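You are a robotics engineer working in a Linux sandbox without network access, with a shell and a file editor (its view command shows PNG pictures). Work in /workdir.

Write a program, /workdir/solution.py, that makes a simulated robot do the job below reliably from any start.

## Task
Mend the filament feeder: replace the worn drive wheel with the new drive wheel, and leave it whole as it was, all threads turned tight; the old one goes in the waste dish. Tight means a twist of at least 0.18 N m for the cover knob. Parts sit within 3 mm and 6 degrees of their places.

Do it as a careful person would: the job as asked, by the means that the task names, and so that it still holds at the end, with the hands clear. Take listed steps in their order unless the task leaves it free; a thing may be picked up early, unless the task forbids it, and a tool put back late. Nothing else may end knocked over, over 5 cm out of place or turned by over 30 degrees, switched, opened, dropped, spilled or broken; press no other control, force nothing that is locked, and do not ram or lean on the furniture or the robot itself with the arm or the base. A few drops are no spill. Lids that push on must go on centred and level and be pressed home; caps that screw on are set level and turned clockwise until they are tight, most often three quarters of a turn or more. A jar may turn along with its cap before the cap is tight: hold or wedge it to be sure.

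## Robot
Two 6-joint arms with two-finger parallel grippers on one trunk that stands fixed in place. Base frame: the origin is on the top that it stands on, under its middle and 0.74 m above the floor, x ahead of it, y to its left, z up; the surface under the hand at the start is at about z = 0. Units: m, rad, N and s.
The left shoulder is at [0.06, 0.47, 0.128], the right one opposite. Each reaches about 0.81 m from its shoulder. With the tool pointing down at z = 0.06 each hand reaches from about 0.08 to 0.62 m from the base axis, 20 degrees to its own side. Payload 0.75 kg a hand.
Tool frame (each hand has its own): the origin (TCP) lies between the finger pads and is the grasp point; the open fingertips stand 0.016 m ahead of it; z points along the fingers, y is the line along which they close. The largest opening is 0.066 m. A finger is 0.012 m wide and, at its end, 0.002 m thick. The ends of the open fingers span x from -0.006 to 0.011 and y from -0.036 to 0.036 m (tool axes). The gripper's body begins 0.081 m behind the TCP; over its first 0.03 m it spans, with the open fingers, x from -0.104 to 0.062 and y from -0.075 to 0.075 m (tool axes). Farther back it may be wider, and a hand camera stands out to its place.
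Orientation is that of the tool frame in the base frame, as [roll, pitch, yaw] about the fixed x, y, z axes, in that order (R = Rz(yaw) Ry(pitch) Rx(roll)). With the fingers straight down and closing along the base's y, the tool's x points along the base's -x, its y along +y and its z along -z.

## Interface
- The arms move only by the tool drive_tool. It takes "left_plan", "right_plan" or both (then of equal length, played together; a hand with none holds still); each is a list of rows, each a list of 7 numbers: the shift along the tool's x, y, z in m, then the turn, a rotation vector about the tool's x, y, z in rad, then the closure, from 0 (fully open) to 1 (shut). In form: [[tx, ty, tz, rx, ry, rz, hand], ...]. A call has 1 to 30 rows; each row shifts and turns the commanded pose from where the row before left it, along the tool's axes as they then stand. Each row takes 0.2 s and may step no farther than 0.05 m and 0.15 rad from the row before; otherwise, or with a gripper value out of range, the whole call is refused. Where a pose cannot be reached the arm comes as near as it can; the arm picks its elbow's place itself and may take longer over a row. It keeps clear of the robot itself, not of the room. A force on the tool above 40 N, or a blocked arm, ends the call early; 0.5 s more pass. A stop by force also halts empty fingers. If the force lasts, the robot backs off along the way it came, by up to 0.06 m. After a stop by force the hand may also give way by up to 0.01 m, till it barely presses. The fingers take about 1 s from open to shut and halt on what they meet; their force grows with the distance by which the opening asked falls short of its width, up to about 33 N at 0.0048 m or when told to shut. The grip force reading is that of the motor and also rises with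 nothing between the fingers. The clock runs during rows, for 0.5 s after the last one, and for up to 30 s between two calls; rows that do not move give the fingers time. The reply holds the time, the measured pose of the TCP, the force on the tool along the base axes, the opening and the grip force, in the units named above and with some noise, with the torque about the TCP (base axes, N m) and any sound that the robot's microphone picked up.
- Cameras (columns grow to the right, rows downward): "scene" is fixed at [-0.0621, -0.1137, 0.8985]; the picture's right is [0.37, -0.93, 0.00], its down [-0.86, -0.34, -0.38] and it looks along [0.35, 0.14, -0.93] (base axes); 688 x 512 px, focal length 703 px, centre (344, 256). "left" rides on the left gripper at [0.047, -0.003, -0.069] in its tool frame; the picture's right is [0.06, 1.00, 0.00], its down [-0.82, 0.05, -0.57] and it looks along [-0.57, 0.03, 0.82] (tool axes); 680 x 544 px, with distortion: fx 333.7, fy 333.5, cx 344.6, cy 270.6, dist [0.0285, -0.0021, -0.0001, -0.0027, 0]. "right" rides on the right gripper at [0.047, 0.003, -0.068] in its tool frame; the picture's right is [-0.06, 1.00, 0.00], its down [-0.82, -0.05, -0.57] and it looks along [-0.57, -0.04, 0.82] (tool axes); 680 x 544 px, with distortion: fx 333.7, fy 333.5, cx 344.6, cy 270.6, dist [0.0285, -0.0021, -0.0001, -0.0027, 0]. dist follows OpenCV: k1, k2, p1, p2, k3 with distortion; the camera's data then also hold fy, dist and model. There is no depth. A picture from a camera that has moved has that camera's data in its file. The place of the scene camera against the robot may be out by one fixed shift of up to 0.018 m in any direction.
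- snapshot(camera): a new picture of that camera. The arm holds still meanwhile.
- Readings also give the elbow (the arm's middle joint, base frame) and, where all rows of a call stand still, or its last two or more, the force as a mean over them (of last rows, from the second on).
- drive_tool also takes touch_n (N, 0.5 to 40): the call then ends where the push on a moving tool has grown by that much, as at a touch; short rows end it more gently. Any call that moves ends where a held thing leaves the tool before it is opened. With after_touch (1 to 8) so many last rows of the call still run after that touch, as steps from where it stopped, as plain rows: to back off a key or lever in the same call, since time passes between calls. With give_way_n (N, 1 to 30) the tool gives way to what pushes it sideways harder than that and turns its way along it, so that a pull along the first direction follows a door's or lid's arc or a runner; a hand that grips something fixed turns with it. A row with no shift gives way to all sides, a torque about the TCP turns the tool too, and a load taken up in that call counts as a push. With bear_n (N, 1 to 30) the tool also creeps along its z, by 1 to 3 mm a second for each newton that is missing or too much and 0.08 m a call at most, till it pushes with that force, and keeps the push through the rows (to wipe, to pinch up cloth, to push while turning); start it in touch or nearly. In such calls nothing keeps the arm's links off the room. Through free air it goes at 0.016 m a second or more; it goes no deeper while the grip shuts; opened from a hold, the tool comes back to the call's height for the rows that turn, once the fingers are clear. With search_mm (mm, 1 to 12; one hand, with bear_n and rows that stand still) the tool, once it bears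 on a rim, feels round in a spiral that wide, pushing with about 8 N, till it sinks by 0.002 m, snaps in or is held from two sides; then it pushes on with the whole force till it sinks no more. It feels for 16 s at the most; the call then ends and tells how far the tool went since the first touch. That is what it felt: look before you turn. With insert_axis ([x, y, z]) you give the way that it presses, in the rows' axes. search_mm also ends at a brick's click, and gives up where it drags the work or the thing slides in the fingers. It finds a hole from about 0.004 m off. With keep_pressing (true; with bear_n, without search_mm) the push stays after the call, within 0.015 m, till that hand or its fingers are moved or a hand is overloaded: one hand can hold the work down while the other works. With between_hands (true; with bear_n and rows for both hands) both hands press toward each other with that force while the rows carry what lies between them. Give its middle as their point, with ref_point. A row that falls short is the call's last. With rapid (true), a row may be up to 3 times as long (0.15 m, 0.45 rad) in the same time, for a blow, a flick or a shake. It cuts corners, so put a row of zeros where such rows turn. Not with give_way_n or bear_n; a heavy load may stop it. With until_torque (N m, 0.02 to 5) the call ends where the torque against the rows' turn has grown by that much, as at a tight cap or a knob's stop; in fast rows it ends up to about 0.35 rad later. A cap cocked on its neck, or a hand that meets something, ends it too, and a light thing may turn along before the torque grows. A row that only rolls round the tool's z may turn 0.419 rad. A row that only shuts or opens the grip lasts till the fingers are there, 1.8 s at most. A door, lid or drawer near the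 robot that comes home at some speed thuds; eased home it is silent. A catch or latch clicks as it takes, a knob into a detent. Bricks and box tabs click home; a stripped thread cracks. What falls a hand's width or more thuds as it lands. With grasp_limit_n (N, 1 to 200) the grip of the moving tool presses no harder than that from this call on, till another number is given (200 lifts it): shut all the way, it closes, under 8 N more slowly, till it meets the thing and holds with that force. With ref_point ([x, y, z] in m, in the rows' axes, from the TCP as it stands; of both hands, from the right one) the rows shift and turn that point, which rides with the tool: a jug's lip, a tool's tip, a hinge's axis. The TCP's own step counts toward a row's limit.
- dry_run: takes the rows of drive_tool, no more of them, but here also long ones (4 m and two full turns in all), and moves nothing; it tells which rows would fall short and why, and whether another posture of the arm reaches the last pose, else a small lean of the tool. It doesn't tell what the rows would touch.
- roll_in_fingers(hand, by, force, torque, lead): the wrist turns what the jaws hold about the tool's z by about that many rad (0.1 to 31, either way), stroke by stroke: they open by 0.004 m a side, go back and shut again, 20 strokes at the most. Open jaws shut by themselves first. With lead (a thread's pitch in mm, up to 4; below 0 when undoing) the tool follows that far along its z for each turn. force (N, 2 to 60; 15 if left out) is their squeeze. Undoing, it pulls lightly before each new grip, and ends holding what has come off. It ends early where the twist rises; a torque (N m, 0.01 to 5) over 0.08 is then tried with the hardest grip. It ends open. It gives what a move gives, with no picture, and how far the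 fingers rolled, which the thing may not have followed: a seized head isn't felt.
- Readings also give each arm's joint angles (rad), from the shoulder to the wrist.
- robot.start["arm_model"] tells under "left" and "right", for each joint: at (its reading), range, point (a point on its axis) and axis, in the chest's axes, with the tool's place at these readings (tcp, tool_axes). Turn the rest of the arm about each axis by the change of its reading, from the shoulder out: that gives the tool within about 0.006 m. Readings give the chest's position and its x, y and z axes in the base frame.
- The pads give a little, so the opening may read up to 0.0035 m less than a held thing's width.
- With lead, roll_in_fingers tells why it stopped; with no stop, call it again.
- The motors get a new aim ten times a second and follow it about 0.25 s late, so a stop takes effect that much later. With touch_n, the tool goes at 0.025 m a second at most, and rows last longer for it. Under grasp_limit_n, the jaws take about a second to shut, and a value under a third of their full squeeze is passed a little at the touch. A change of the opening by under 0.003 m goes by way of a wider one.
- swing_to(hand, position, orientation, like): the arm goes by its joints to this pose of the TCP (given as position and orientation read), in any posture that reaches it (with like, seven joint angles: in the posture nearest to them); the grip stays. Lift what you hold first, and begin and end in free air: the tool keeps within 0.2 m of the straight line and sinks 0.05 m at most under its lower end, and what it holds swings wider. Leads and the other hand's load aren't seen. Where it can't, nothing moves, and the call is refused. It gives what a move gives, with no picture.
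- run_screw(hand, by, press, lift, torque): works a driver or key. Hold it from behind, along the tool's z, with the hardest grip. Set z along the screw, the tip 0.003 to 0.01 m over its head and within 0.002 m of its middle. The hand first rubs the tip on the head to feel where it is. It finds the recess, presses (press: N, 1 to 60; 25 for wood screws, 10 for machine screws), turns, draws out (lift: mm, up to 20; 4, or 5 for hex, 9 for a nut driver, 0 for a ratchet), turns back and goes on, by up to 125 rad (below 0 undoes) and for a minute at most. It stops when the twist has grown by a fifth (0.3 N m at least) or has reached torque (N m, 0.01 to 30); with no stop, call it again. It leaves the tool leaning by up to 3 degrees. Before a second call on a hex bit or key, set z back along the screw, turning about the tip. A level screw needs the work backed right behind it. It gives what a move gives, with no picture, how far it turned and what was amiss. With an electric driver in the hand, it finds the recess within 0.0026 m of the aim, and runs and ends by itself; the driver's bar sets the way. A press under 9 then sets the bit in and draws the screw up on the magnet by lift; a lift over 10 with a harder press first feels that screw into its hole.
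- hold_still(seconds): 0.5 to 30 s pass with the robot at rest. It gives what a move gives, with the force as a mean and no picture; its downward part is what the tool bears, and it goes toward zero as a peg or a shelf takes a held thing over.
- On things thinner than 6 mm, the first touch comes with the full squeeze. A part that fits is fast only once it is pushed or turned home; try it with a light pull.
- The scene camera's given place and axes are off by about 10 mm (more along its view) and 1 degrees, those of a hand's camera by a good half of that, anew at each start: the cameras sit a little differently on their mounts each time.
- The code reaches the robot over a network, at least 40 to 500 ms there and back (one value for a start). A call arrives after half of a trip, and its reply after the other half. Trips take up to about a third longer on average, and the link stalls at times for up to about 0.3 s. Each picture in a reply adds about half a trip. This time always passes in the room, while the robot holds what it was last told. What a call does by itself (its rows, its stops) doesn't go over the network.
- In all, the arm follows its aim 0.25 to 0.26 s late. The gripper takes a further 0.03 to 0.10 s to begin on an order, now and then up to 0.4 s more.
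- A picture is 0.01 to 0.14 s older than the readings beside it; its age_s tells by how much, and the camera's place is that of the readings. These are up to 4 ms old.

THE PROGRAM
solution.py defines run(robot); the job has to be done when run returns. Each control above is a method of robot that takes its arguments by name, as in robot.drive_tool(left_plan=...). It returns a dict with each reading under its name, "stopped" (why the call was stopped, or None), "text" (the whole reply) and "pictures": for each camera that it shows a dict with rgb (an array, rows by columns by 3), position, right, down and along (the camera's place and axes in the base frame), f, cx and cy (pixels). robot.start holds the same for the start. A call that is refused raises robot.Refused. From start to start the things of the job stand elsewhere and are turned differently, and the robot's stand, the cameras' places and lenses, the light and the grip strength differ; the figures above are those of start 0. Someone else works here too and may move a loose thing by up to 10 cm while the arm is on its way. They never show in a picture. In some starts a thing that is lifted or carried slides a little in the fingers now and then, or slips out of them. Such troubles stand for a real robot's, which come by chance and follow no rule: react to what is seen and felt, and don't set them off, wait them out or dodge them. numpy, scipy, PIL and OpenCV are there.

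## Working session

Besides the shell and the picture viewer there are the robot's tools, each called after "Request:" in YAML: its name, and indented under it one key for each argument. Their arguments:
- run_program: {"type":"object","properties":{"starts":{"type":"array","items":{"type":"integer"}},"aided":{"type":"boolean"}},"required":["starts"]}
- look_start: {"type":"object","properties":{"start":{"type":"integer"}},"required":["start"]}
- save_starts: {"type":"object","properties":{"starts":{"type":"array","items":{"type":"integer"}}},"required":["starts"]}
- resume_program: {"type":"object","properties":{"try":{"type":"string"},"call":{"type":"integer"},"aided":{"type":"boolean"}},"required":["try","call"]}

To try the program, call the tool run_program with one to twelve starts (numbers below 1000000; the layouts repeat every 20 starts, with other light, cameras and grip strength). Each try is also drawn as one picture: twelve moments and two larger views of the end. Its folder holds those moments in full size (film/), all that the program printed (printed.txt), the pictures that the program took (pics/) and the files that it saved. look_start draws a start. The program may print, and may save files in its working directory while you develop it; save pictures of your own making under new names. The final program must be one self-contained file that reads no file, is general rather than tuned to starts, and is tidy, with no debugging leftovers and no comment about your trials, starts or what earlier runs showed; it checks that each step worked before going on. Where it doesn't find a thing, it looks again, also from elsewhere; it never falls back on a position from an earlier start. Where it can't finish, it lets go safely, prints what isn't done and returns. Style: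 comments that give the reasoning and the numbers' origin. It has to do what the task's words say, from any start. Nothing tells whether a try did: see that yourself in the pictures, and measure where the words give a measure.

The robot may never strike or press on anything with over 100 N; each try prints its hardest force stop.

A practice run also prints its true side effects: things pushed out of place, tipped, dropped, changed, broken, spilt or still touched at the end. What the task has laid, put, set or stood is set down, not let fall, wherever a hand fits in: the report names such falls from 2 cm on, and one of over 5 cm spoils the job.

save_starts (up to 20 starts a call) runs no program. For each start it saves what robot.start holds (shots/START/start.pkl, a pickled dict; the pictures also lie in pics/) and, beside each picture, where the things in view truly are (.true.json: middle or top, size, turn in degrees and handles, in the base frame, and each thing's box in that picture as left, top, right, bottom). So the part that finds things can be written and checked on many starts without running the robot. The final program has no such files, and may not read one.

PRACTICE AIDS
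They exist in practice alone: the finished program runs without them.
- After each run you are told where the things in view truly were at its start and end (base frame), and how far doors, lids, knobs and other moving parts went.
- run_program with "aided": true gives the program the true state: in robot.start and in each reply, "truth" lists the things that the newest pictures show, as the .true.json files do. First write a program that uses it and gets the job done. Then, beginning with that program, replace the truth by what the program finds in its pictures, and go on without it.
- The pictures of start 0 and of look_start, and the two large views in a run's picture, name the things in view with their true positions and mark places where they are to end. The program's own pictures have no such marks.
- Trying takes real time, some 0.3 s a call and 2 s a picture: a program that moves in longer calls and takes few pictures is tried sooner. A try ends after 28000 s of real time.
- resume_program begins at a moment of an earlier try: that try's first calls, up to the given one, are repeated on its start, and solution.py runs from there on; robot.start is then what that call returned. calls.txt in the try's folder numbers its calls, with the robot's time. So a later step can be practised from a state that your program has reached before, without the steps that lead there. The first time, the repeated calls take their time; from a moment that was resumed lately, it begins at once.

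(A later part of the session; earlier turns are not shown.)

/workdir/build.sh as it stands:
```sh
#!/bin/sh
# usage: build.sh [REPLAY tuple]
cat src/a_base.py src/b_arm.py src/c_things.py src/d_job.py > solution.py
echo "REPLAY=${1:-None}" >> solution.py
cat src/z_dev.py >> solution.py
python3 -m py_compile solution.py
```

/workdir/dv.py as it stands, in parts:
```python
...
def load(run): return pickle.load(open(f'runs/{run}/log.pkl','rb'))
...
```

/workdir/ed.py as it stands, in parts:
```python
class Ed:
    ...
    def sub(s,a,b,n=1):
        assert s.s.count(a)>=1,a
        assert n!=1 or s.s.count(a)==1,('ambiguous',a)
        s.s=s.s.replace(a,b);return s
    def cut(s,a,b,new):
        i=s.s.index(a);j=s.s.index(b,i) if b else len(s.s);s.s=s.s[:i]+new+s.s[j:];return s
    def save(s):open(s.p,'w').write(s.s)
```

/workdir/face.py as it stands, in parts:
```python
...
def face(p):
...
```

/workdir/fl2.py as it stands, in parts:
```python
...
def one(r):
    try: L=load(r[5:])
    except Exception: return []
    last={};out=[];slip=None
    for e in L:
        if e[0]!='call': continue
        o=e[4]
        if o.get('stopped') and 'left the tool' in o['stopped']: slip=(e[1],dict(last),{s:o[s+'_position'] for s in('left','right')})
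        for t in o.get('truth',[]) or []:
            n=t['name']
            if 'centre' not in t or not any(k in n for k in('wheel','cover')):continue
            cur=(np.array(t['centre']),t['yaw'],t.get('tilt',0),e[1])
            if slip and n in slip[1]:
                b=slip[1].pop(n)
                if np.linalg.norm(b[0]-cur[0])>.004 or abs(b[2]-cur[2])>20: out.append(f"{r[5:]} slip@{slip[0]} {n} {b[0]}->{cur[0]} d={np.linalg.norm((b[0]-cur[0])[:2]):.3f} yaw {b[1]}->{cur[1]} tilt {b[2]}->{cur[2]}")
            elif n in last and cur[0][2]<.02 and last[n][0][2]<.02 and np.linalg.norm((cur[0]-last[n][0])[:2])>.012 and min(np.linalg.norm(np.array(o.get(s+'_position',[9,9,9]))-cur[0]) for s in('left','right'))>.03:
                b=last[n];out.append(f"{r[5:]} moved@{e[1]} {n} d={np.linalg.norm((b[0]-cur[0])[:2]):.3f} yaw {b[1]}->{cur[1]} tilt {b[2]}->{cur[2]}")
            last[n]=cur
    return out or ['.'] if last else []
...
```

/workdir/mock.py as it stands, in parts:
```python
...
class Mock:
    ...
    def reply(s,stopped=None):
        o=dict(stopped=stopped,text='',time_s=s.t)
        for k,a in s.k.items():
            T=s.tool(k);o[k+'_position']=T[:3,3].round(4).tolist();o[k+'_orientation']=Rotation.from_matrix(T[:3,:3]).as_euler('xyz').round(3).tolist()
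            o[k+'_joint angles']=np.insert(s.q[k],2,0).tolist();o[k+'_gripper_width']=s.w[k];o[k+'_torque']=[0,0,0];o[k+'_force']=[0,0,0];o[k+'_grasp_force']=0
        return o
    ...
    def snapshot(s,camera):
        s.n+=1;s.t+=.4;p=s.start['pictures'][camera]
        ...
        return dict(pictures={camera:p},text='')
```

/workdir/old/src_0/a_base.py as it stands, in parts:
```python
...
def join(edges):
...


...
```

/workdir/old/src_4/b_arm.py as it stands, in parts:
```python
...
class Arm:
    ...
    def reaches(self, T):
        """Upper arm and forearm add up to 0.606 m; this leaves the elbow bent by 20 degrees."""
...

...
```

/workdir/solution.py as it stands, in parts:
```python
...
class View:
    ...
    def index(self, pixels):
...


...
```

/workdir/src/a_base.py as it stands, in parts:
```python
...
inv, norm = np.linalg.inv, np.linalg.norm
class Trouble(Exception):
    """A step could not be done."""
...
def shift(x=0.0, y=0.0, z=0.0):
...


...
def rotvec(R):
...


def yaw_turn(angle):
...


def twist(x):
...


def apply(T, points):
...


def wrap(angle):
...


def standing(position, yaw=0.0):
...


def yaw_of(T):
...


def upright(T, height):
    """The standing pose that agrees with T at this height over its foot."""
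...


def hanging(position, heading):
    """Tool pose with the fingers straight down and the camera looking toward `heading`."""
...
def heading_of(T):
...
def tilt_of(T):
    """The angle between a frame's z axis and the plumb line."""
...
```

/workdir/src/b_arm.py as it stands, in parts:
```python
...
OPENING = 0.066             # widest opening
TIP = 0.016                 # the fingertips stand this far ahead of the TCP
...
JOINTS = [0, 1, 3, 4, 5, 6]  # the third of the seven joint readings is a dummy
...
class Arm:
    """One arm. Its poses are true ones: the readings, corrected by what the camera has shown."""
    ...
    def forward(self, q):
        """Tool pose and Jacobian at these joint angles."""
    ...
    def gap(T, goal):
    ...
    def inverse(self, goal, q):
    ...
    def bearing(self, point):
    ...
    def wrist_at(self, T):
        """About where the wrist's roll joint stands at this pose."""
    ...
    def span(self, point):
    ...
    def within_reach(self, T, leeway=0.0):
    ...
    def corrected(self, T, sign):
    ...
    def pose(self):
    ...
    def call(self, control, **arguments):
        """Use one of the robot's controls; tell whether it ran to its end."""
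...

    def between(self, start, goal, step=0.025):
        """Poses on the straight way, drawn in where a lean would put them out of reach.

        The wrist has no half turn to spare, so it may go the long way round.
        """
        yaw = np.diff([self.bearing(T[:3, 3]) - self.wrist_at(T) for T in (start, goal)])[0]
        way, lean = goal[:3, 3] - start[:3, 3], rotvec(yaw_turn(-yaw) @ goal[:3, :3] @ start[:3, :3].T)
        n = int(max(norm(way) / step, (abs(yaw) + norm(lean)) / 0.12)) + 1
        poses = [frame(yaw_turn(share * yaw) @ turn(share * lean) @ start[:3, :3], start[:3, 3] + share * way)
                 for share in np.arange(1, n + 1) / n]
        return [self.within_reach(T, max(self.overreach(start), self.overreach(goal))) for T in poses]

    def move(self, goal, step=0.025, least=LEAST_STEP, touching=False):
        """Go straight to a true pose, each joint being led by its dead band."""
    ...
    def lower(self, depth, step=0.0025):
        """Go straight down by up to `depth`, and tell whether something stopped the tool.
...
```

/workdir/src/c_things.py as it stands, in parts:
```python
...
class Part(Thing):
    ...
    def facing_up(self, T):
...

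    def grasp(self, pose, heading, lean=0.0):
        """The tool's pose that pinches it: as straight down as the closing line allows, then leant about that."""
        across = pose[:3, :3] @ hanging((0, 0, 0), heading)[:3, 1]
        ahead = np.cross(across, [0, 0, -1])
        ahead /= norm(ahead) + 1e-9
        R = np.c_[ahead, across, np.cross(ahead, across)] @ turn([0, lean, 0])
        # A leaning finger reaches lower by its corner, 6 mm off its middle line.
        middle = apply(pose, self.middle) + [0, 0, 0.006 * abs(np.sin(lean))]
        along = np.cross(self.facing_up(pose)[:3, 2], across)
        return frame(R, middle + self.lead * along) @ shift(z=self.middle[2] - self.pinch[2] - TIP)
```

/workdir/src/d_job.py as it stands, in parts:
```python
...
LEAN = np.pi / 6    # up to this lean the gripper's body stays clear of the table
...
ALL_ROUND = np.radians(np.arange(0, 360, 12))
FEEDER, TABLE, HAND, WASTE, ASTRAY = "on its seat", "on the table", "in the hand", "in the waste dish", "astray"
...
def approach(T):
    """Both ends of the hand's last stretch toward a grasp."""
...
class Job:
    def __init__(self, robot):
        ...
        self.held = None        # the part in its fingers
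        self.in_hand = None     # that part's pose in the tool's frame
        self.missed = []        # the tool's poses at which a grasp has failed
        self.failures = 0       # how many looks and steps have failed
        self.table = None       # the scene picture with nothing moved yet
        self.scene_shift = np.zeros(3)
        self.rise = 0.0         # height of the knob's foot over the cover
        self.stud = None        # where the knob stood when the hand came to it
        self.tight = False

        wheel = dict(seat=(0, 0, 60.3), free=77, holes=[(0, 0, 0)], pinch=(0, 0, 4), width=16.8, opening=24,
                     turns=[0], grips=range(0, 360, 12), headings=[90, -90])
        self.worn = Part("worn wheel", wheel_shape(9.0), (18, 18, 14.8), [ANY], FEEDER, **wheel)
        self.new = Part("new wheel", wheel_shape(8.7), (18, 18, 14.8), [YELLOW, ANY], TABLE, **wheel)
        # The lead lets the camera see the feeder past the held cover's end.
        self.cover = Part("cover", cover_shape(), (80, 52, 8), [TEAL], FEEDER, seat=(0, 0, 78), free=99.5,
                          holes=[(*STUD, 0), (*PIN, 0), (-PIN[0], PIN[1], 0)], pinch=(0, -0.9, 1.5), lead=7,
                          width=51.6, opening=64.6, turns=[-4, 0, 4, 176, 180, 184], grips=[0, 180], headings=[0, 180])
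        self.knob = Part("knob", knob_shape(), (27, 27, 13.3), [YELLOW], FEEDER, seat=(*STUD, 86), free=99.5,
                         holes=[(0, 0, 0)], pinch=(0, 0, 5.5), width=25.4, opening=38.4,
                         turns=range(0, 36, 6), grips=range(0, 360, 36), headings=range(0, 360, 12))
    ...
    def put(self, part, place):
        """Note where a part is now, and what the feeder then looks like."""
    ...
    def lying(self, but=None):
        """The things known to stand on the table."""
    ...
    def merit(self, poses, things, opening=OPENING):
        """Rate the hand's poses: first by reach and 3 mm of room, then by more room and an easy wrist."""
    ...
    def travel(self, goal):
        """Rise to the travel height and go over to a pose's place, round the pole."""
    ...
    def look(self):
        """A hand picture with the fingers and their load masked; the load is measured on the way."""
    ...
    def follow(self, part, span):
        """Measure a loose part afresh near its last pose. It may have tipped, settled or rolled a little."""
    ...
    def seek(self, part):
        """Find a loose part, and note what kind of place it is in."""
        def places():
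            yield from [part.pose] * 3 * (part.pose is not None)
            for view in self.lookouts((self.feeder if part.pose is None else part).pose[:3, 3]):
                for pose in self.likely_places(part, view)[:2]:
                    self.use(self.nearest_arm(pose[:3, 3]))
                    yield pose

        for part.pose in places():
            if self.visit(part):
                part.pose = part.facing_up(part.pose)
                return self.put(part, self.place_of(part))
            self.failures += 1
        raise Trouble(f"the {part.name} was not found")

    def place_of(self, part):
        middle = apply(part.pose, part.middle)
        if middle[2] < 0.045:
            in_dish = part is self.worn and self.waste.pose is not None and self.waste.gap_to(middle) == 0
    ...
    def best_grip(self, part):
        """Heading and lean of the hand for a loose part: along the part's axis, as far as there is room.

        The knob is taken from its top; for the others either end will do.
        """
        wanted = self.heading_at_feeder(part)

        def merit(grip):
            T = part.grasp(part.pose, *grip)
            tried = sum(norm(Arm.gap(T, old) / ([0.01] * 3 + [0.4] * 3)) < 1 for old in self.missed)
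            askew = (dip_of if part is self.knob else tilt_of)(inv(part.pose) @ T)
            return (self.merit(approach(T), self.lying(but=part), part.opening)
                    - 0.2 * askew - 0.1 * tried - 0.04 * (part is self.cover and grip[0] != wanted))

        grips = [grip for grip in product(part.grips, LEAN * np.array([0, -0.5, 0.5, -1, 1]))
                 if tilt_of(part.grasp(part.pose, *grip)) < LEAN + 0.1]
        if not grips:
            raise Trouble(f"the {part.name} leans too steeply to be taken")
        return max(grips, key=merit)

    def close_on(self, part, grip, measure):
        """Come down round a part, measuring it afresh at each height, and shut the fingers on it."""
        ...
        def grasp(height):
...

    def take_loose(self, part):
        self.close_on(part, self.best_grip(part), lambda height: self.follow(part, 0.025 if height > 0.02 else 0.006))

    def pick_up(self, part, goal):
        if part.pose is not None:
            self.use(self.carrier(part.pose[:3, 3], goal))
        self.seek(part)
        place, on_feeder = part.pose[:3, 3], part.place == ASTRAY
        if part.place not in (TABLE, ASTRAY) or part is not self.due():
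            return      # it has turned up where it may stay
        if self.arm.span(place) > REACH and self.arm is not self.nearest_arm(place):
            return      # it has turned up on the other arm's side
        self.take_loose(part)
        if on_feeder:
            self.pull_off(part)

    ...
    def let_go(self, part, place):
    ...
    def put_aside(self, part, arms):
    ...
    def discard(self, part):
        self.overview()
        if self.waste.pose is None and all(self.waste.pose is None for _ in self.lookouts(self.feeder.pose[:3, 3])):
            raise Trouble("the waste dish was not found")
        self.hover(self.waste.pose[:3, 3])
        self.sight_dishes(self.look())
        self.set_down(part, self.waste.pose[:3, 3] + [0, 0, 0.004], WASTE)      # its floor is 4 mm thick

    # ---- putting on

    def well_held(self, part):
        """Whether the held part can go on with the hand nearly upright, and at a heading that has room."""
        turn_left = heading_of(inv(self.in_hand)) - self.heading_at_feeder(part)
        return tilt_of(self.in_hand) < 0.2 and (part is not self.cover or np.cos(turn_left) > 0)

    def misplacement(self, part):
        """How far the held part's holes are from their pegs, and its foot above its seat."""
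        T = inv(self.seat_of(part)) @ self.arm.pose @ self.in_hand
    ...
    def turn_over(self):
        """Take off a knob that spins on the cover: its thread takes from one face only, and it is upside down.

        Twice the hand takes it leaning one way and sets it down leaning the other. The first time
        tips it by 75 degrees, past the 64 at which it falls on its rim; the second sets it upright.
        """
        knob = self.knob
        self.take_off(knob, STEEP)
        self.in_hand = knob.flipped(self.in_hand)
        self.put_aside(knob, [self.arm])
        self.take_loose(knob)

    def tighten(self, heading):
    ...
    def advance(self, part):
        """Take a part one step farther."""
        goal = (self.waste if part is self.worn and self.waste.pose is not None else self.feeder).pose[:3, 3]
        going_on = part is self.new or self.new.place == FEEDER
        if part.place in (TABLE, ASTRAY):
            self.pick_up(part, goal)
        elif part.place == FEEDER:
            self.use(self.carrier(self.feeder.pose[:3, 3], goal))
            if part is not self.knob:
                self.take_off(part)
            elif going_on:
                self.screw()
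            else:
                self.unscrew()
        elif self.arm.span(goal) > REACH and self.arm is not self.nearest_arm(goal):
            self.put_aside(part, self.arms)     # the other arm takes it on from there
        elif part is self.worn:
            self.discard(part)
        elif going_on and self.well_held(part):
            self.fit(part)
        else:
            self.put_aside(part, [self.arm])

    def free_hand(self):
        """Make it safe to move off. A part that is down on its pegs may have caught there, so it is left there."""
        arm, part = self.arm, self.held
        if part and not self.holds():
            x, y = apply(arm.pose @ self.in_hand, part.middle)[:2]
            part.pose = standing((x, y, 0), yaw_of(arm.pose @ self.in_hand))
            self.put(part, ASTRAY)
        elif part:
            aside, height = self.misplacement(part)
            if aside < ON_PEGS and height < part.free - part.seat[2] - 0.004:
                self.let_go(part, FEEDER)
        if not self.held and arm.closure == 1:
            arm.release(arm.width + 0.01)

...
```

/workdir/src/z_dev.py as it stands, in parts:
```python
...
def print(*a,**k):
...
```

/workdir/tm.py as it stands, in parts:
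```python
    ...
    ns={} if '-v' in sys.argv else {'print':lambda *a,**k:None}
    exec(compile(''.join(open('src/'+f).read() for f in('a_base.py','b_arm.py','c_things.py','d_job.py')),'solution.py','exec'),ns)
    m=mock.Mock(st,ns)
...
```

```bash
cd /workdir && cat ed.py && cat > e1.py <<'E'
from ed import Ed
Ed('b_arm.py').sub('''    def between(self, start, goal, step=0.025):''','''    def reaches(self, poses):
        """Ask the robot whether the hand can come from above and go through these poses."""
        way = self.between(self.pose, shift(z=0.08) @ poses[0])[::-5][::-1] + poses
        way = np.array([self.forward(self.q + self.slack)[0]] + [self.corrected(T, -1) for T in way])
        rows = [[*map(float, T[:3, 3]), *map(float, rotvec(T[:3, :3])), self.closure] for T in inv(way[:-1]) @ way[1:]]
        with suppress(self.robot.Refused):
            return "fall short" not in self.robot.dry_run(**{self.side + "_plan": rows})["text"]
        return False

    def between(self, start, goal, step=0.025):''').save()
Ed('c_things.py').sub('''    def grasp(self, pose, heading, lean=0.0):''','''    def grasp(self, pose, heading, lean=0.0, offset=0.0):''').sub(
'middle + self.lead * along)','middle + (self.lead + offset) * along)').save()
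Ed('d_job.py').sub('''        self.tight = False

''','''        self.tight = False
        self.dropped = None     # the cover's pose when it left the fingers, till it has been found again
        self.face_down = False  # whether the cover has turned over in a fall

''').sub('''                part.pose = part.facing_up(part.pose)
                return self.put(part, self.place_of(part))
''','''                part.pose = part.facing_up(part.pose)
                if self.dropped is not None:
                    # Both its faces look alike. But a plain fall turns it by well under a right angle,
                    # while a tumble over its long edge takes the stud's hole to the other side.
                    self.face_down ^= self.dropped[:3, 1] @ part.pose[:3, 1] < 0
                    self.dropped = None
                return self.put(part, self.place_of(part))
''').sub('''        return max(grips, key=merit)
''','''        grips.sort(key=merit, reverse=True)
        arm, place = self.arm, part.pose[:3, 3]
        if arm.span(place) < 0.25:
            # So near, the arm's own base may be in the hand's way; and the place is known only to a centimetre.
            for margin, grip in product((0.012, 0.004), grips):
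                nearer = shift(*yaw_turn(arm.bearing(place)) @ [-margin, 0, 0])
                if arm.reaches(approach(nearer @ part.grasp(part.pose, *grip))):
                    return grip
        return grips[0]
''').sub('''    def take_loose(self, part):
        self.close_on(part, self.best_grip(part), lambda height: self.follow(part, 0.025 if height > 0.02 else 0.006))
''','''    def take_loose(self, part, grip):
        self.close_on(part, grip, lambda height: self.follow(part, 0.025 if height > 0.02 else 0.006))
''').sub('''        self.take_loose(part)
''','''        self.take_loose(part, self.best_grip(part))
''').sub('''        self.take_loose(knob)
''','''        self.take_loose(knob, self.best_grip(knob))
''').sub('''    # ---- putting on
''','''    def turn_cover(self):
        """Lay the held cover on its other face.

        The hand takes it 12 mm from one end, leans back till it stands on the other end, and leads
        it on over that end and down, while it swivels between the pads.
        """
        arm, cover = self.arm, self.cover
        self.put_aside(cover, [arm])
        spot = cover.pose[:3, 3] * [1, 1, 0]
        grips = [(heading, LEAN, -0.028 - cover.lead) for heading in cover.grips]
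        self.take_loose(cover, max(grips, key=lambda grip: self.merit(
            approach(cover.grasp(cover.pose, *grip)), self.lying(but=cover), cover.opening)))
        self.in_hand = inv(arm.pose) @ cover.pose

        def arc(heading):
            """The hand's poses: the cover, 68 mm long from the pads, goes from 5 to 75 degrees past upright."""
            end = hanging(spot, heading) @ shift(x=-0.04)
            return [end @ twist([0, 0, 0, 0, -past, 0]) @ shift(z=-0.068) @ twist([0, 0, 0, 0, past - lean, 0]) @ shift(z=-TIP)
                    for past, lean in np.radians(np.linspace((5, 65), (75, 25), 8))]

        headings = sorted(ALL_ROUND, key=lambda heading: -self.merit(arc(heading), self.lying(), cover.opening))
        heading = next((heading for heading in headings if arm.reaches(arc(heading))), headings[0])
        first, *rest = arc(heading)
        self.travel(shift(z=0.12) @ first)
        arm.move(shift(z=0.02) @ first)
        print("  standing", np.degrees(arm.wrist_at(arm.pose)), arm.q, self.look() and self.in_hand[:3, 3])
        if not arm.lower(0.045):
            raise Trouble("there was nothing under the cover")
        self.face_down = False
        # The hand presses a little all the way, so that the cover's end doesn't skid.
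        pressed = shift(*arm.pose[:3, 3] - first[:3, 3] - [0, 0, 0.003])
        for T in rest:
            arm.move(pressed @ T, touching=True)
            print("  arc", arm.gap(pressed @ T, arm.pose) * [1e3, 1e3, 1e3, 57, 57, 57], arm.reply[arm.side + "_force"], arm.width)
        arm.lower(0.02)
        tips = apply(arm.pose, (0, 0, TIP)) * [1, 1, 0]
        self.in_hand = inv(arm.pose) @ standing(tips, heading_of(arm.pose @ self.in_hand))
        self.let_go(cover, TABLE)
        arm.move(shift(z=0.05) @ arm.pose)
        self.follow(cover, 0.045)
        self.face_down = (cover.pose[:3, 3] - tips) @ yaw_turn(heading)[:, 0] < 0      # then it has swung back
        print("  laid", (cover.pose[:3, 3] - tips) @ yaw_turn(heading) * 1000)

    # ---- putting on
''').sub('''        elif going_on and self.well_held(part):
''','''        elif part is self.cover and self.face_down:
            self.turn_cover()
        elif going_on and self.well_held(part):
''').sub('''            x, y = apply(arm.pose @ self.in_hand, part.middle)[:2]
''','''            if part is self.cover and arm.reply["stopped"]:     # else the hand may have turned since
                self.dropped = arm.pose @ self.in_hand
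            x, y = apply(arm.pose @ self.in_hand, part.middle)[:2]
''').save()
E
python3 e1.py && cat > turn_test.py <<'E'

def _tr(job):
    t=[x for x in job.arm.reply.get('truth',[]) or [] if 'cover' in x['name'] and 'knob' not in x['name']]
    return t and (t[0].get('centre'),t[0].get('yaw'),t[0].get('tilt'))
def TEST(job):
    for k in range(3):
        try:
            if job.cover.place!=HAND: job.pick_up(job.cover,job.feeder.pose[:3,3])
            job.face_down=True;job.turn_cover()
            r=job.robot.snapshot(camera='scene');print('TURNED',job.face_down,[(x['centre'],x.get('yaw'),x.get('tilt')) for x in r.get('truth',[]) if x['name'].endswith('cover')])
        except Trouble as t:
            print('TROUBLE',t);job.free_hand()
E
grep -h STEP runs/053_start*/dev.txt | head -30; ls -d runs/05[2-4]*; cat tm.py
```

```text
class Ed:
    def __init__(s,p):s.p='/workdir/src/'+p;s.s=open(s.p).read()
    def sub(s,a,b,n=1):
        assert s.s.count(a)>=1,a
        assert n!=1 or s.s.count(a)==1,('ambiguous',a)
        s.s=s.s.replace(a,b);return s
    def cut(s,a,b,new):
        i=s.s.index(a);j=s.s.index(b,i) if b else len(s.s);s.s=s.s[:i]+new+s.s[j:];return s
    def save(s):open(s.p,'w').write(s.s)
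[14] STEP knob on its seat
[99] STEP knob astray
[102] STEP knob on its seat
[161] STEP knob in the hand
[22] STEP knob on its seat
[107] STEP knob astray
[111] STEP knob on its seat
[183] STEP knob in the hand
[30] STEP knob on its seat
[148] STEP knob astray
[153] STEP knob on its seat
[239] STEP knob in the hand
[13] STEP knob on its seat
[100] STEP knob astray
[103] STEP knob on its seat
[158] STEP knob in the hand
[13] STEP knob on its seat
[107] STEP knob astray
[110] STEP knob on its seat
[163] STEP knob in the hand
[13] STEP knob on its seat
[112] STEP knob astray
[115] STEP knob on its seat
[174] STEP knob in the hand
runs/052_start688
runs/052_start744
runs/052_start761
runs/052_start762
runs/052_start763
runs/052_start765
runs/052_start767
runs/052_start770
runs/053_start744
runs/053_start765
runs/053_start768
runs/053_start773
runs/053_start777
runs/053_start779
runs/054_start762
import sys,mock,numpy as np,traceback
np.set_printoptions(precision=4,suppress=True,linewidth=160)
for st in map(int,[a for a in sys.argv[1:] if a.isdigit()]):
    ns={} if '-v' in sys.argv else {'print':lambda *a,**k:None}
    exec(compile(''.join(open('src/'+f).read() for f in('a_base.py','b_arm.py','c_things.py','d_job.py')),'solution.py','exec'),ns)
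    m=mock.Mock(st,ns)
    for a in sys.argv[1:]:
        if '=' in a:exec(a,dict(ns,E=m.events))
    try:ns['run'](m)
    except Exception:traceback.print_exc()
    F=np.linalg.inv(m.W['feeder']);J=ns['Job'](m)
    print(st,'calls',m.n,'time %.0f'%m.t,'turns %.1f'%m.turns,{k:((F@m.W[k])[:3,3]*1000).round().tolist() for k in('new','cover','knob')},'worn',((np.linalg.inv(m.W['waste'])@m.W['worn'])[:3,3]*1000).round(),'pole %.3f'%ns['clearance']([t[2] for t in m.trace[::2]],[J.pole]),m.warn[:3],flush=True)
    if '-p' in sys.argv:
        c=[(ns['clearance']([t[2]],[J.pole]),t) for t in m.trace]
        last=None
        for v,t in c:
            if v<0.015 and t[0]!=last: last=t[0];print('   call',t[0],t[1],'%.3f'%min(a for a,b in c if b[0]==t[0]),t[2][:3,3],np.degrees(ns['heading_of'](t[2])).round())
```

```bash
cd /workdir && grep -H "STEP cover" runs/052_start7{61,63,65,70}/dev.txt; python3 - <<'E'
import pickle,numpy as np
s=pickle.load(open('shots/3/start.pkl','rb'));print(s['arm_model']['right']['range'])
E
cat >> mock.py <<'E'
    def dry_run(s,left_plan=None,right_plan=None):
        k,rows=('left',left_plan) if left_plan else ('right',right_plan);a=s.k[k];assert len(rows)<=30
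        lim=np.array(s.start['arm_model'][k]['range'])[JOINTS];T,q=s.T[k],s.c[k];s.warn.append('dry')
        for r in rows:
            for _ in range(5): T1=T@twist(np.array(r[:6])*(_+1)/5);q=a.inverse(T1,q)
            T=T1
            if np.any(q<lim[:,0]) or np.any(q>lim[:,1]): return dict(text='would fall short')
        return dict(text='every row is in reach')
E
python3 tm.py 3 8 19
```

```text
runs/052_start761/dev.txt:[169] STEP cover on its seat
runs/052_start761/dev.txt:[186] STEP cover in the hand
runs/052_start761/dev.txt:[275] STEP cover on the table
runs/052_start761/dev.txt:[291] STEP cover in the hand
runs/052_start763/dev.txt:[154] STEP cover on its seat
runs/052_start763/dev.txt:[171] STEP cover in the hand
runs/052_start763/dev.txt:[260] STEP cover on the table
runs/052_start763/dev.txt:[275] STEP cover in the hand
runs/052_start765/dev.txt:[150] STEP cover on its seat
runs/052_start765/dev.txt:[167] STEP cover in the hand
runs/052_start765/dev.txt:[256] STEP cover on the table
runs/052_start765/dev.txt:[270] STEP cover in the hand
runs/052_start770/dev.txt:[145] STEP cover on its seat
runs/052_start770/dev.txt:[162] STEP cover in the hand
runs/052_start770/dev.txt:[298] STEP cover on the table
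runs/052_start770/dev.txt:[312] STEP cover in the hand
[[-3.05433, 3.05433], [-1.81514, 1.22173], [0.0, 0.0], [0.03491, 3.10669], [-3.05433, 3.05433], [-1.8326, 2.19911], [-3.05433, 3.05433]]
3 calls 432 time 635 turns 6.0 {'new': [-1.0, -0.0, 60.0], 'cover': [2.0, -1.0, 78.0], 'knob': [0.0, -20.0, 86.0]} worn [-1. -0.  4.] pole 0.019 []
8 calls 555 time 773 turns 6.0 {'new': [-2.0, 3.0, 60.0], 'cover': [-1.0, 1.0, 78.0], 'knob': [0.0, -20.0, 86.0]} worn [1. 2. 4.] pole 0.001 []
19 calls 475 time 685 turns 6.0 {'new': [2.0, -2.0, 60.0], 'cover': [1.0, -2.0, 78.0], 'knob': [-0.0, -20.0, 86.0]} worn [-1. -0.  4.] pole 0.071 []
```

```bash
cd /workdir && cat > kin.py <<'E'
import pickle,numpy as np
np.set_printoptions(precision=2,suppress=True,linewidth=170)
ns={};exec(''.join(open('src/'+f).read() for f in('a_base.py','b_arm.py','c_things.py','d_job.py')),ns);globals().update(ns)
class R: start=pickle.load(open('shots/3/start.pkl','rb'))
a=Arm(R,'right');print(a.wrist,a.pivots)
def arc(spot,heading):
    end = hanging(spot, heading) @ shift(x=-0.04)
    return [end @ twist([0, 0, 0, 0, -past, 0]) @ shift(z=-0.068) @ twist([0, 0, 0, 0, past - lean, 0]) @ shift(z=-TIP) for past, lean in np.radians(np.linspace((5, 65), (75, 25), 8))]
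for span in(.28,.36,.44,.52):
  for w in(0,15,30,45,60,75,90,105,120):
    spot=a.shoulder*[1,1,0]+[span*.6,span*.8,0];h=a.bearing(spot)-np.radians(w);A=arc(spot,h)
    way=[];last=a.pose
    for T in [hanging(spot+[0,0,.15],h),shift(z=.12)@A[0]]+A: way+=a.between(last,T);last=T
    q=a.q;Q=[]
    try:
        for T in way: q=a.inverse(T,q);Q.append(q)
    except Trouble: print(span,w,'fail');continue
    Q=np.array(Q);print(span,w,'min',Q.min(0),'max',Q.max(0),'jump',np.abs(np.diff(Q,axis=0)).max().round(2),'strain %.2f'%max(map(a.strain,A)))
E
python3 kin.py
```

```text
[-0.   0.  -0.2] [[ 0.06 -0.47  0.08]
 [ 0.06 -0.47  0.13]
 [ 0.14 -0.37  0.4 ]
 [ 0.27 -0.21  0.42]
 [ 0.33 -0.14  0.43]
 [ 0.33 -0.14  0.33]]
0.28 0 min [ 0.9  -0.75  1.37 -0.   -0.72 -0.  ] max [0.93 0.17 2.93 0.   1.61 0.78] jump 0.24 strain 0.40
0.28 15 min [ 0.9  -0.69  1.39 -2.37  0.36  0.26] max [1.26 0.16 2.89 0.   1.6  2.83] jump 0.34 strain 0.48
0.28 30 min [ 0.9  -0.56  1.39 -1.86  0.54  0.52] max [1.46 0.16 2.79 0.   1.6  2.68] jump 0.21 strain 0.57
0.28 45 min [ 0.9  -0.43  1.39 -1.52  0.68  0.78] max [1.54 0.16 2.65 0.   1.6  2.62] jump 0.16 strain 0.66
0.28 60 min [ 0.9  -0.33  1.39 -1.27  0.81  0.91] max [1.55 0.16 2.5  0.   1.6  2.59] jump 0.13 strain 0.74
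0.28 75 min [ 0.9  -0.25  1.39 -1.07  0.93  0.95] max [1.51 0.21 2.35 0.   1.6  2.58] jump 0.13 strain 0.83
0.28 90 min [ 0.9  -0.22  1.39 -0.92  1.03  0.99] max [1.45 0.29 2.24 0.   1.76 2.59] jump 0.13 strain 0.92
0.28 105 min [ 0.9  -0.22  1.37 -0.81  1.13  1.01] max [1.38 0.36 2.14 0.   1.9  2.63] jump 0.12 strain 1.28
0.28 120 min [ 0.9  -0.22  1.35 -0.69  1.21  1.01] max [1.3  0.43 2.08 0.   2.04 2.68] jump 0.12 strain 1.69
0.36 0 min [ 0.9  -0.4   1.32 -0.   -0.67 -0.  ] max [0.93 0.21 2.66 0.   1.62 0.78] jump 0.19 strain 0.40
0.36 15 min [ 0.9  -0.37  1.35 -2.48  0.29  0.26] max [1.13 0.2  2.63 0.   1.6  2.83] jump 0.42 strain 0.49
0.36 30 min [ 0.9  -0.28  1.37 -1.98  0.52  0.52] max [1.28 0.19 2.54 0.   1.59 2.62] jump 0.22 strain 0.57
0.36 45 min [ 0.9  -0.18  1.37 -1.61  0.68  0.78] max [1.37 0.19 2.4  0.   1.59 2.51] jump 0.16 strain 0.66
0.36 60 min [ 0.9  -0.08  1.37 -1.35  0.82  0.92] max [1.4  0.26 2.25 0.   1.59 2.46] jump 0.13 strain 0.75
0.36 75 min [ 0.9  -0.    1.37 -1.14  0.97  0.98] max [1.39 0.36 2.08 0.   1.59 2.44] jump 0.12 strain 0.84
0.36 90 min [ 0.9   0.03  1.35 -0.99  1.1   1.01] max [1.35 0.45 1.95 0.   1.72 2.44] jump 0.12 strain 0.93
0.36 105 min [ 0.9   0.03  1.32 -0.89  1.21  1.01] max [1.3  0.54 1.83 0.   1.91 2.48] jump 0.12 strain 1.29
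0.36 120 min [ 0.9   0.03  1.31 -0.78  1.31  1.01] max [1.24 0.62 1.79 0.   2.09 2.54] jump 0.12 strain 1.71
0.44 0 min [ 0.9  -0.13  1.27 -0.   -0.56 -0.  ] max [0.93 0.29 2.38 0.   1.63 0.78] jump 0.17 strain 0.40
0.44 15 min [ 0.9  -0.1   1.28 -2.48  0.27  0.26] max [1.08 0.29 2.34 0.   1.62 2.75] jump 0.47 strain 0.49
0.44 30 min [ 0.9  -0.03  1.3  -1.97  0.53  0.52] max [1.19 0.29 2.25 0.   1.6  2.5 ] jump 0.24 strain 0.57
0.44 45 min [ 0.9   0.06  1.3  -1.61  0.73  0.78] max [1.27 0.34 2.12 0.   1.6  2.37] jump 0.17 strain 0.66
0.44 60 min [ 0.9   0.16  1.3  -1.36  0.89  0.93] max [1.3  0.43 1.95 0.   1.6  2.3 ] jump 0.13 strain 0.75
0.44 75 min [ 0.9   0.25  1.3  -1.17  1.05  1.  ] max [1.3  0.53 1.77 0.   1.6  2.27] jump 0.12 strain 0.84
0.44 90 min [ 0.9   0.25  1.28 -1.04  1.2   1.01] max [1.28 0.63 1.6  0.   1.74 2.28] jump 0.11 strain 0.93
0.44 105 min [ 0.9   0.25  1.22 -0.97  1.35  1.01] max [1.24 0.74 1.45 0.   1.97 2.3 ] jump 0.12 strain 1.31
0.44 120 min [ 0.9   0.25  0.98 -0.91  1.41  1.01] max [1.19 0.85 1.44 0.   2.2  2.38] jump 0.12 strain 1.72
0.52 0 min [ 0.9   0.11  0.93 -0.   -0.42 -0.01] max [0.93 0.61 2.07 0.01 1.65 0.78] jump 0.17 strain 0.40
0.52 15 min [ 0.9   0.14  0.93 -2.38  0.28  0.26] max [1.04 0.61 2.03 0.   1.65 2.61] jump 0.5 strain 0.49
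0.52 30 min [ 0.9   0.2   0.93 -1.88  0.55  0.52] max [1.14 0.61 1.94 0.   1.64 2.32] jump 0.25 strain 0.58
0.52 45 min [ 0.9   0.29  0.93 -1.55  0.8   0.78] max [1.21 0.61 1.79 0.   1.64 2.18] jump 0.17 strain 0.66
0.52 60 min [ 0.9   0.31  0.93 -1.32  1.01  0.93] max [1.24 0.61 1.6  0.   1.64 2.11] jump 0.13 strain 0.75
0.52 75 min [ 0.9   0.31  0.93 -1.16  1.19  0.98] max [1.25 0.73 1.37 0.   1.64 2.08] jump 0.12 strain 0.84
0.52 90 min [ 0.9   0.3   0.88 -1.09  1.37  1.01] max [1.23 0.87 1.21 0.   1.8  2.06] jump 0.11 strain 0.94
0.52 105 min [ 0.9   0.28  0.41 -1.15  1.57  1.01] max [1.2  1.05 1.22 0.   2.11 2.08] jump 0.13 strain 1.32
0.52 120 fail
```

```bash
cd /workdir && cat > e2.py <<'E'
from ed import Ed
Ed('d_job.py').cut('''        headings = sorted(ALL_ROUND, key=lambda heading: -self.merit(arc''','''        arm.move(shift(z=0.02) @ first)''','''        # Leaning straight outward, the hand would come into line with the forearm, where the wrist flips.
        heading = max(arm.bearing(spot) + np.radians([-80, -65, -50, 50, 65, 80]),
                      key=lambda heading: self.merit(arc(heading), self.lying(), cover.opening))
        first, *rest = arc(heading)
        self.travel(hanging(spot, heading))
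        arm.move(shift(z=0.12) @ first)
''').save()
E
python3 e2.py && ./build.sh "('052_start765',167)" && cat turn_test.py >> solution.py
```

```text
(no output)
```

Request:
resume_program:
  try: "052_start765"
  call: 167
  aided: true

```text
start 765: the program crashed; ended at 337 s after 64 calls; force stops 0; side effects: none; picture: runs/058_start765/film.png
truly, at the start (base frame, m): filament feeder middle [0.173, 0.004, 0.05], turned -46.0 degrees; new drive wheel middle [0.289, 0.028, 0.008], turned -51.0 degrees; feeder cover middle [0.172, 0.003, 0.082], turned -46.0 degrees; cover knob middle [0.158, -0.01, 0.092], turned -46.0 degrees; worn drive wheel middle [0.173, 0.004, 0.068], turned -46.0 degrees; waste top [0.226, 0.223, 0.004], turned -111.0 degrees; waste dish middle [0.226, 0.223, 0.011], turned -111.0 degrees; spares dish middle [0.197, -0.247, 0.007], turned -53.0 degrees
truly, at the end (base frame, m): filament feeder middle [0.172, 0.004, 0.05], turned -47.0 degrees; new drive wheel middle [0.289, 0.028, 0.008], turned -51.0 degrees; feeder cover middle [0.346, 0.159, 0.004], turned 51.0 degrees; cover knob middle [0.282, 0.101, 0.007], turned -82.0 degrees; worn drive wheel middle [0.172, 0.004, 0.068], turned -47.0 degrees; waste top [0.226, 0.223, 0.004], turned -111.0 degrees; waste dish middle [0.226, 0.223, 0.011], turned -111.0 degrees; spares dish middle [0.197, -0.247, 0.007], turned -53.0 degrees
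[227] TURNED False [([0.346, 0.159, 0.004], 51.0, 180)]
Traceback (most recent call last):
  File "solution.py", line 1897, in run
    try: _run(_Spy(robot))
         ~~~~^^^^^^^^^^^^^
  File "solution.py", line 1826, in run
    job.mend()
    ~~~~~~~~^^
  File "solution.py", line 1789, in mend
    self.survey()
    ~~~~~~~~~~~^^
  File "solution.py", line 1887, in _s
    if 'TEST' in globals(): TEST(self);raise SystemExit
                            ~~~~^^^^^^
  File "solution.py", line 1907, in TEST
    job.face_down=True;job.turn_cover()
                       ~~~~~~~~~~~~~~^^
  File "solution.py", line 1491, in turn_cover
    self.put_aside(cover, [arm])
    ~~~~~~~~~~~~~~^^^^^^^^^^^^^^
  File "solution.py", line 1474, in put_aside
    self.set_down(part, self.free_spot(part, arms), TABLE)
    ~~~~~~~~~~~~~^^^^^^^^^^^^^^^^^^^^^^^^^^^^^^^^^^^^^^^^^
  File "solution.py", line 1447, in set_down
    heading = max(ALL_ROUND, key=lambda heading: merit(heading) + 0.02 * merit(heading + np.pi))
  File "solution.py", line 1447, in <lambda>
    heading = max(ALL_ROUND, key=lambda heading: merit(heading) + 0.02 * merit(heading + np.pi))
                                                 ~~~~~^^^^^^^^^
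  File "solution.py", line 1444, in merit
    return self.merit([self.holding(spot, heading)], self.lying(), part.opening)
                       ~~~~~~~~~~~~^^^^^^^^^^^^^^^
  File "solution.py", line 1420, in holding
    return tipped(T, turn(max(0, dip_of(T) - LEAN) * axis / (norm(axis) + 1e-9)), place + self.held.middle)
                                                                                          ^^^^^^^^^^^^^^^^
AttributeError: 'NoneType' object has no attribute 'middle'
```

```bash
cd /workdir && cat runs/058_start765/dev.txt | cut -c1-200
```

```text
[168]   spot [0.35 0.17 0.  ] room 0.036680436530373665 bare 1.0
[172]   in hand cover 0.99 [-0.01  0.   -0.08 -0.    0.23 -0.05]
[172]   red 0.0
[180]   set down [ 0.35  0.17 -0.  ] 17.5
[183]    try 1.00 [350.26 168.27   2.61] 0 -1 0.0
[183]   sight cover 1.00 [-0.34  0.13 -0.7  -0.17  0.31  0.03]
[188]    try 0.94 [349.81 168.5    0.82] 1 -2 0.0
[188]   sight cover 0.94 [-0.54  0.24 -1.78  0.43  1.12  0.09]
[190]    try 0.94 [350.22 168.24   1.56] 0 1 0.0
[190]   sight cover 0.94 [ 0.32 -0.22  0.74  0.19  0.18 -0.03]
[192]    try 0.93 [350.2  168.15   1.3 ] 0 0 0.0
[192]   sight cover 0.93 [-0.04 -0.06 -0.25  0.22  0.09  0.08]
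[193]   grasp miss [ 0. 30. -2.] [1.1  0.75 1.4  0.16 0.17 0.38]
[194]   width 0.0512
[199]   in hand cover 0.86 [ 0.5   0.91 -0.02  1.17  0.3  -0.5 ]
[199]   standing 77.177893218262 [ 0.42  0.47  1.79  1.12  1.45 -2.3 ] [0.02 0.   0.04]
[211]   arc [ 0.77 -0.34  5.75 -0.69 -0.29  0.3 ] [9.0, -4.3, -2.1] 0.0512
[212]   arc [ 1.14 -0.73  9.07 -0.89 -0.37  0.49] [-0.7, 0.4, 0.4] 0.0512
[213]   arc [ 2.49 -0.42 11.57 -1.12 -0.48  0.48] [0.0, 1.9, 2.3] 0.0512
[214]   arc [ 2.72  0.55  3.46 -0.53  0.01  0.69] [4.2, -0.3, 5.5] 0.0515
[215]   arc [ 1.46 -0.81  5.63 -0.65 -0.25  0.36] [8.9, -3.9, -1.5] 0.0512
[216]   arc [ 1.16  0.07  3.01 -0.49  0.05  0.28] [7.1, -3.5, 1.0] 0.0512
[217]   arc [ 1.3   0.53  1.   -0.32 -0.03  0.39] [7.6, -4.2, -0.7] 0.0512
[226]    try 1.00 [345.62 158.57   1.3 ] 1 -3 0.0
[226]   sight cover 1.00 [-21.35 -29.13  -2.71   0.88   0.26  -2.63]
[226]   laid [36.19 -0.03 -2.71]
[227] TURNED False [([0.346, 0.159, 0.004], 51.0, 180)]
[230]    try 0.85 [344.86 158.14   2.15] 0 -4 0.0
[230]    try 0.88 [344.83 158.16   2.24] 0 1 0.0
[230]   sight cover 0.88 [-0.83 -0.32  0.95  0.33  0.35 -0.1 ]
[231]   spot [0.35 0.17 0.  ] room 0.036680436530373665 bare 1.0
```

View /workdir/runs/058_start765/film.png

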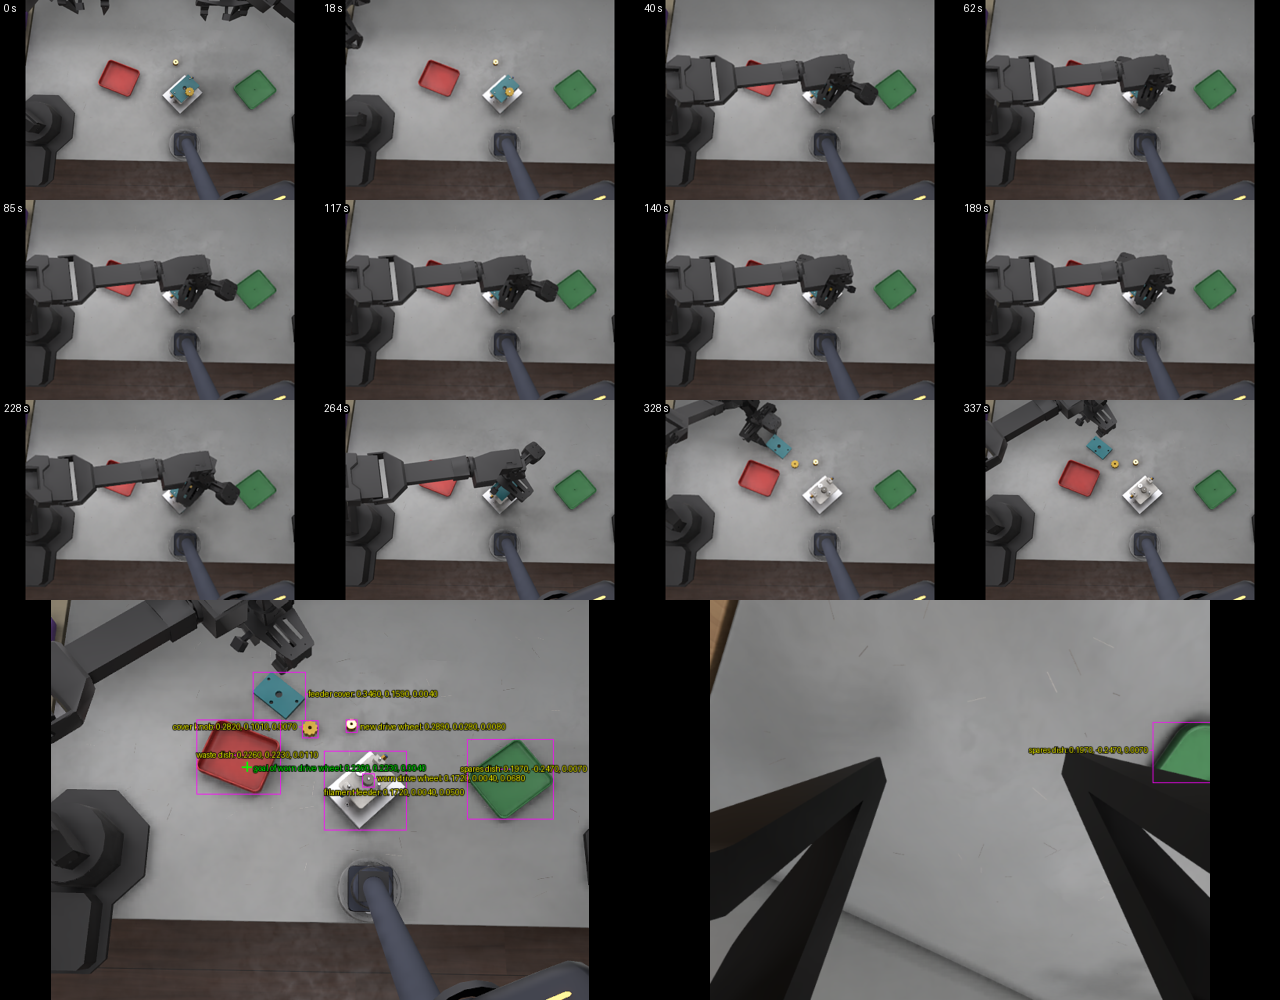

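```bash
cd /workdir && cat > flip_test.py <<'E'

import os
_rng=np.random.default_rng(int.from_bytes(os.urandom(4),'big'))
_script=['drop','base','turn','drop','drop']
def _true():
    for e in _LOG[::-1]:
        if e[0]=='call':
            for t in e[4].get('truth') or []:
                if t['name']=='feeder cover': return t['centre'],t.get('yaw'),t.get('tilt')
_due=Job.due
def _d(self):
    return self.cover if self.cover.place!=FEEDER or getattr(self,'rig',0) else _due(self)
Job.due=_d
_adv=Job.advance
def _a2(self,part):
    arm=self.arm
    if part is not self.cover or part.place!=HAND: return _adv(self,part)
    self.rig=1
    print('RIG held',_true(),'face_down',self.face_down)
    if not _script and not self.face_down: raise SystemExit
    if self.face_down or not self.well_held(part) and tilt_of(self.in_hand)>.2: return _adv(self,part)
    act=_script.pop(0)
    if act=='turn': self.face_down=True;print('RIG forced turn');return _adv(self,part)
    if act=='drop':
        r,a=_rng.uniform(.01,.065),_rng.uniform(0,7);p=self.feeder.pose[:3,3]+[r*np.cos(a),r*np.sin(a),0]
        poses=[arm.within_reach(hanging((*p[:2],_rng.uniform(.135,.15)),h)) for h in _rng.uniform(0,7,4)]
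        T=max(poses,key=lambda T:self.merit([T],[self.pole]));self.travel(T);arm.move(T)
        print('RIG drop',round(r,3))
    else:
        s=np.sign(arm.shoulder[1]);b=-s*np.radians(_rng.uniform(20,100));span=_rng.uniform(.155,.175)
        p=arm.shoulder[:2]+span*np.array([np.cos(b),np.sin(b)]);T=hanging((*p,.02),b+_rng.uniform(-1.1,1.1))
        self.travel(T);arm.move(T);print('RIG base',round(span,3),np.degrees(arm.wrist_at(T)).round(),arm.pose[:3,3])
    arm.grip(OPENING);arm.slack=np.zeros(6) if act=='base' else arm.slack
    self.dropped=arm.pose@self.in_hand;print('RIG at yaw',np.degrees(heading_of(self.dropped)).round())
    part.pose=standing(apply(self.dropped,part.middle)*[1,1,0],yaw_of(self.dropped));self.put(part,ASTRAY)
    if act=='base':
        arm.call(self.robot.swing_to,hand=arm.side,position=arm.reply[arm.side+'_position'],orientation=arm.reply[arm.side+'_orientation'],like=arm.reply[arm.side+'_joint angles']) if 0 else 0
Job.advance=_a2
_seek=Job.seek
def _s2(self,part):
    d=self.dropped;_seek(self,part)
    if d is not None: print('RIG found',part.place,'turned',np.degrees(wrap(heading_of(part.pose)-heading_of(d))).round(),'moved',(1000*norm((part.pose-d)[:2,3])).round(),'lean',np.degrees(tilt_of(part.pose)).round(),'face_down',self.face_down,_true())
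Job.seek=_s2
_best=Job.best_grip
def _b2(self,part):
    n=_N[0];g=_best(self,part)
    if _N[0]>n: print('RIG grip',part.name,'span',round(self.arm.span(part.pose[:3,3]),3),np.degrees(g).round(),'dry runs',_N[0]-n)
    return g
Job.best_grip=_b2
E
grep -n "fall short\|came as near\|fell short\|short" runs/052_start688/dev.txt | head -8
```

```text
179:[228]    > right hand out of reach, approached as far as the arm can: row 4 (row 4: the arm would meet the robot's body; short by 0.008 m and 0.0 rad)
182:[230]    > right hand out of reach, approached as far as the arm can: row 1 (row 1: the arm would meet the robot's body; short by 0.002 m and 0.122 rad)
183:[234]    > right hand out of reach, approached as far as the arm can: row 1 (row 1: the arm would meet the robot's body; short by 0.006 m and 0.017 rad)
184:[235]    > right hand out of reach, approached as far as the arm can: row 1 (row 1: the arm would meet the robot's body; short by 0.006 m and 0.017 rad)
270:[336]    > right hand out of reach, approached as far as the arm can: row 3 (row 3: the arm would meet the robot's body; short by 0.012 m and 0.0 rad)
273:[338]    > right hand out of reach, approached as far as the arm can: row 1 (row 1: the arm would meet the robot's body; short by 0.017 m and 0.0 rad)
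276:[340]    > right hand out of reach, approached as far as the arm can: row 1 (row 1: the arm would meet the robot's body; short by 0.022 m and 0.0 rad)
279:[342]    > right hand out of reach, approached as far as the arm can: row 1 (row 1: the arm would meet the robot's body; short by 0.023 m and 0.0 rad)
```

```bash
cd /workdir && python3 - <<'E'
s=open('flip_test.py').read()
s=s.replace(";arm.slack=np.zeros(6) if act=='base' else arm.slack","")
i=s.index("    if act=='base':\n        arm.call");j=s.index("Job.advance=_a2")
open('flip_test.py','w').write(s[:i]+s[j:])
E
./build.sh && cat flip_test.py >> solution.py && python3 -m py_compile solution.py
```

```text
(no output)
```

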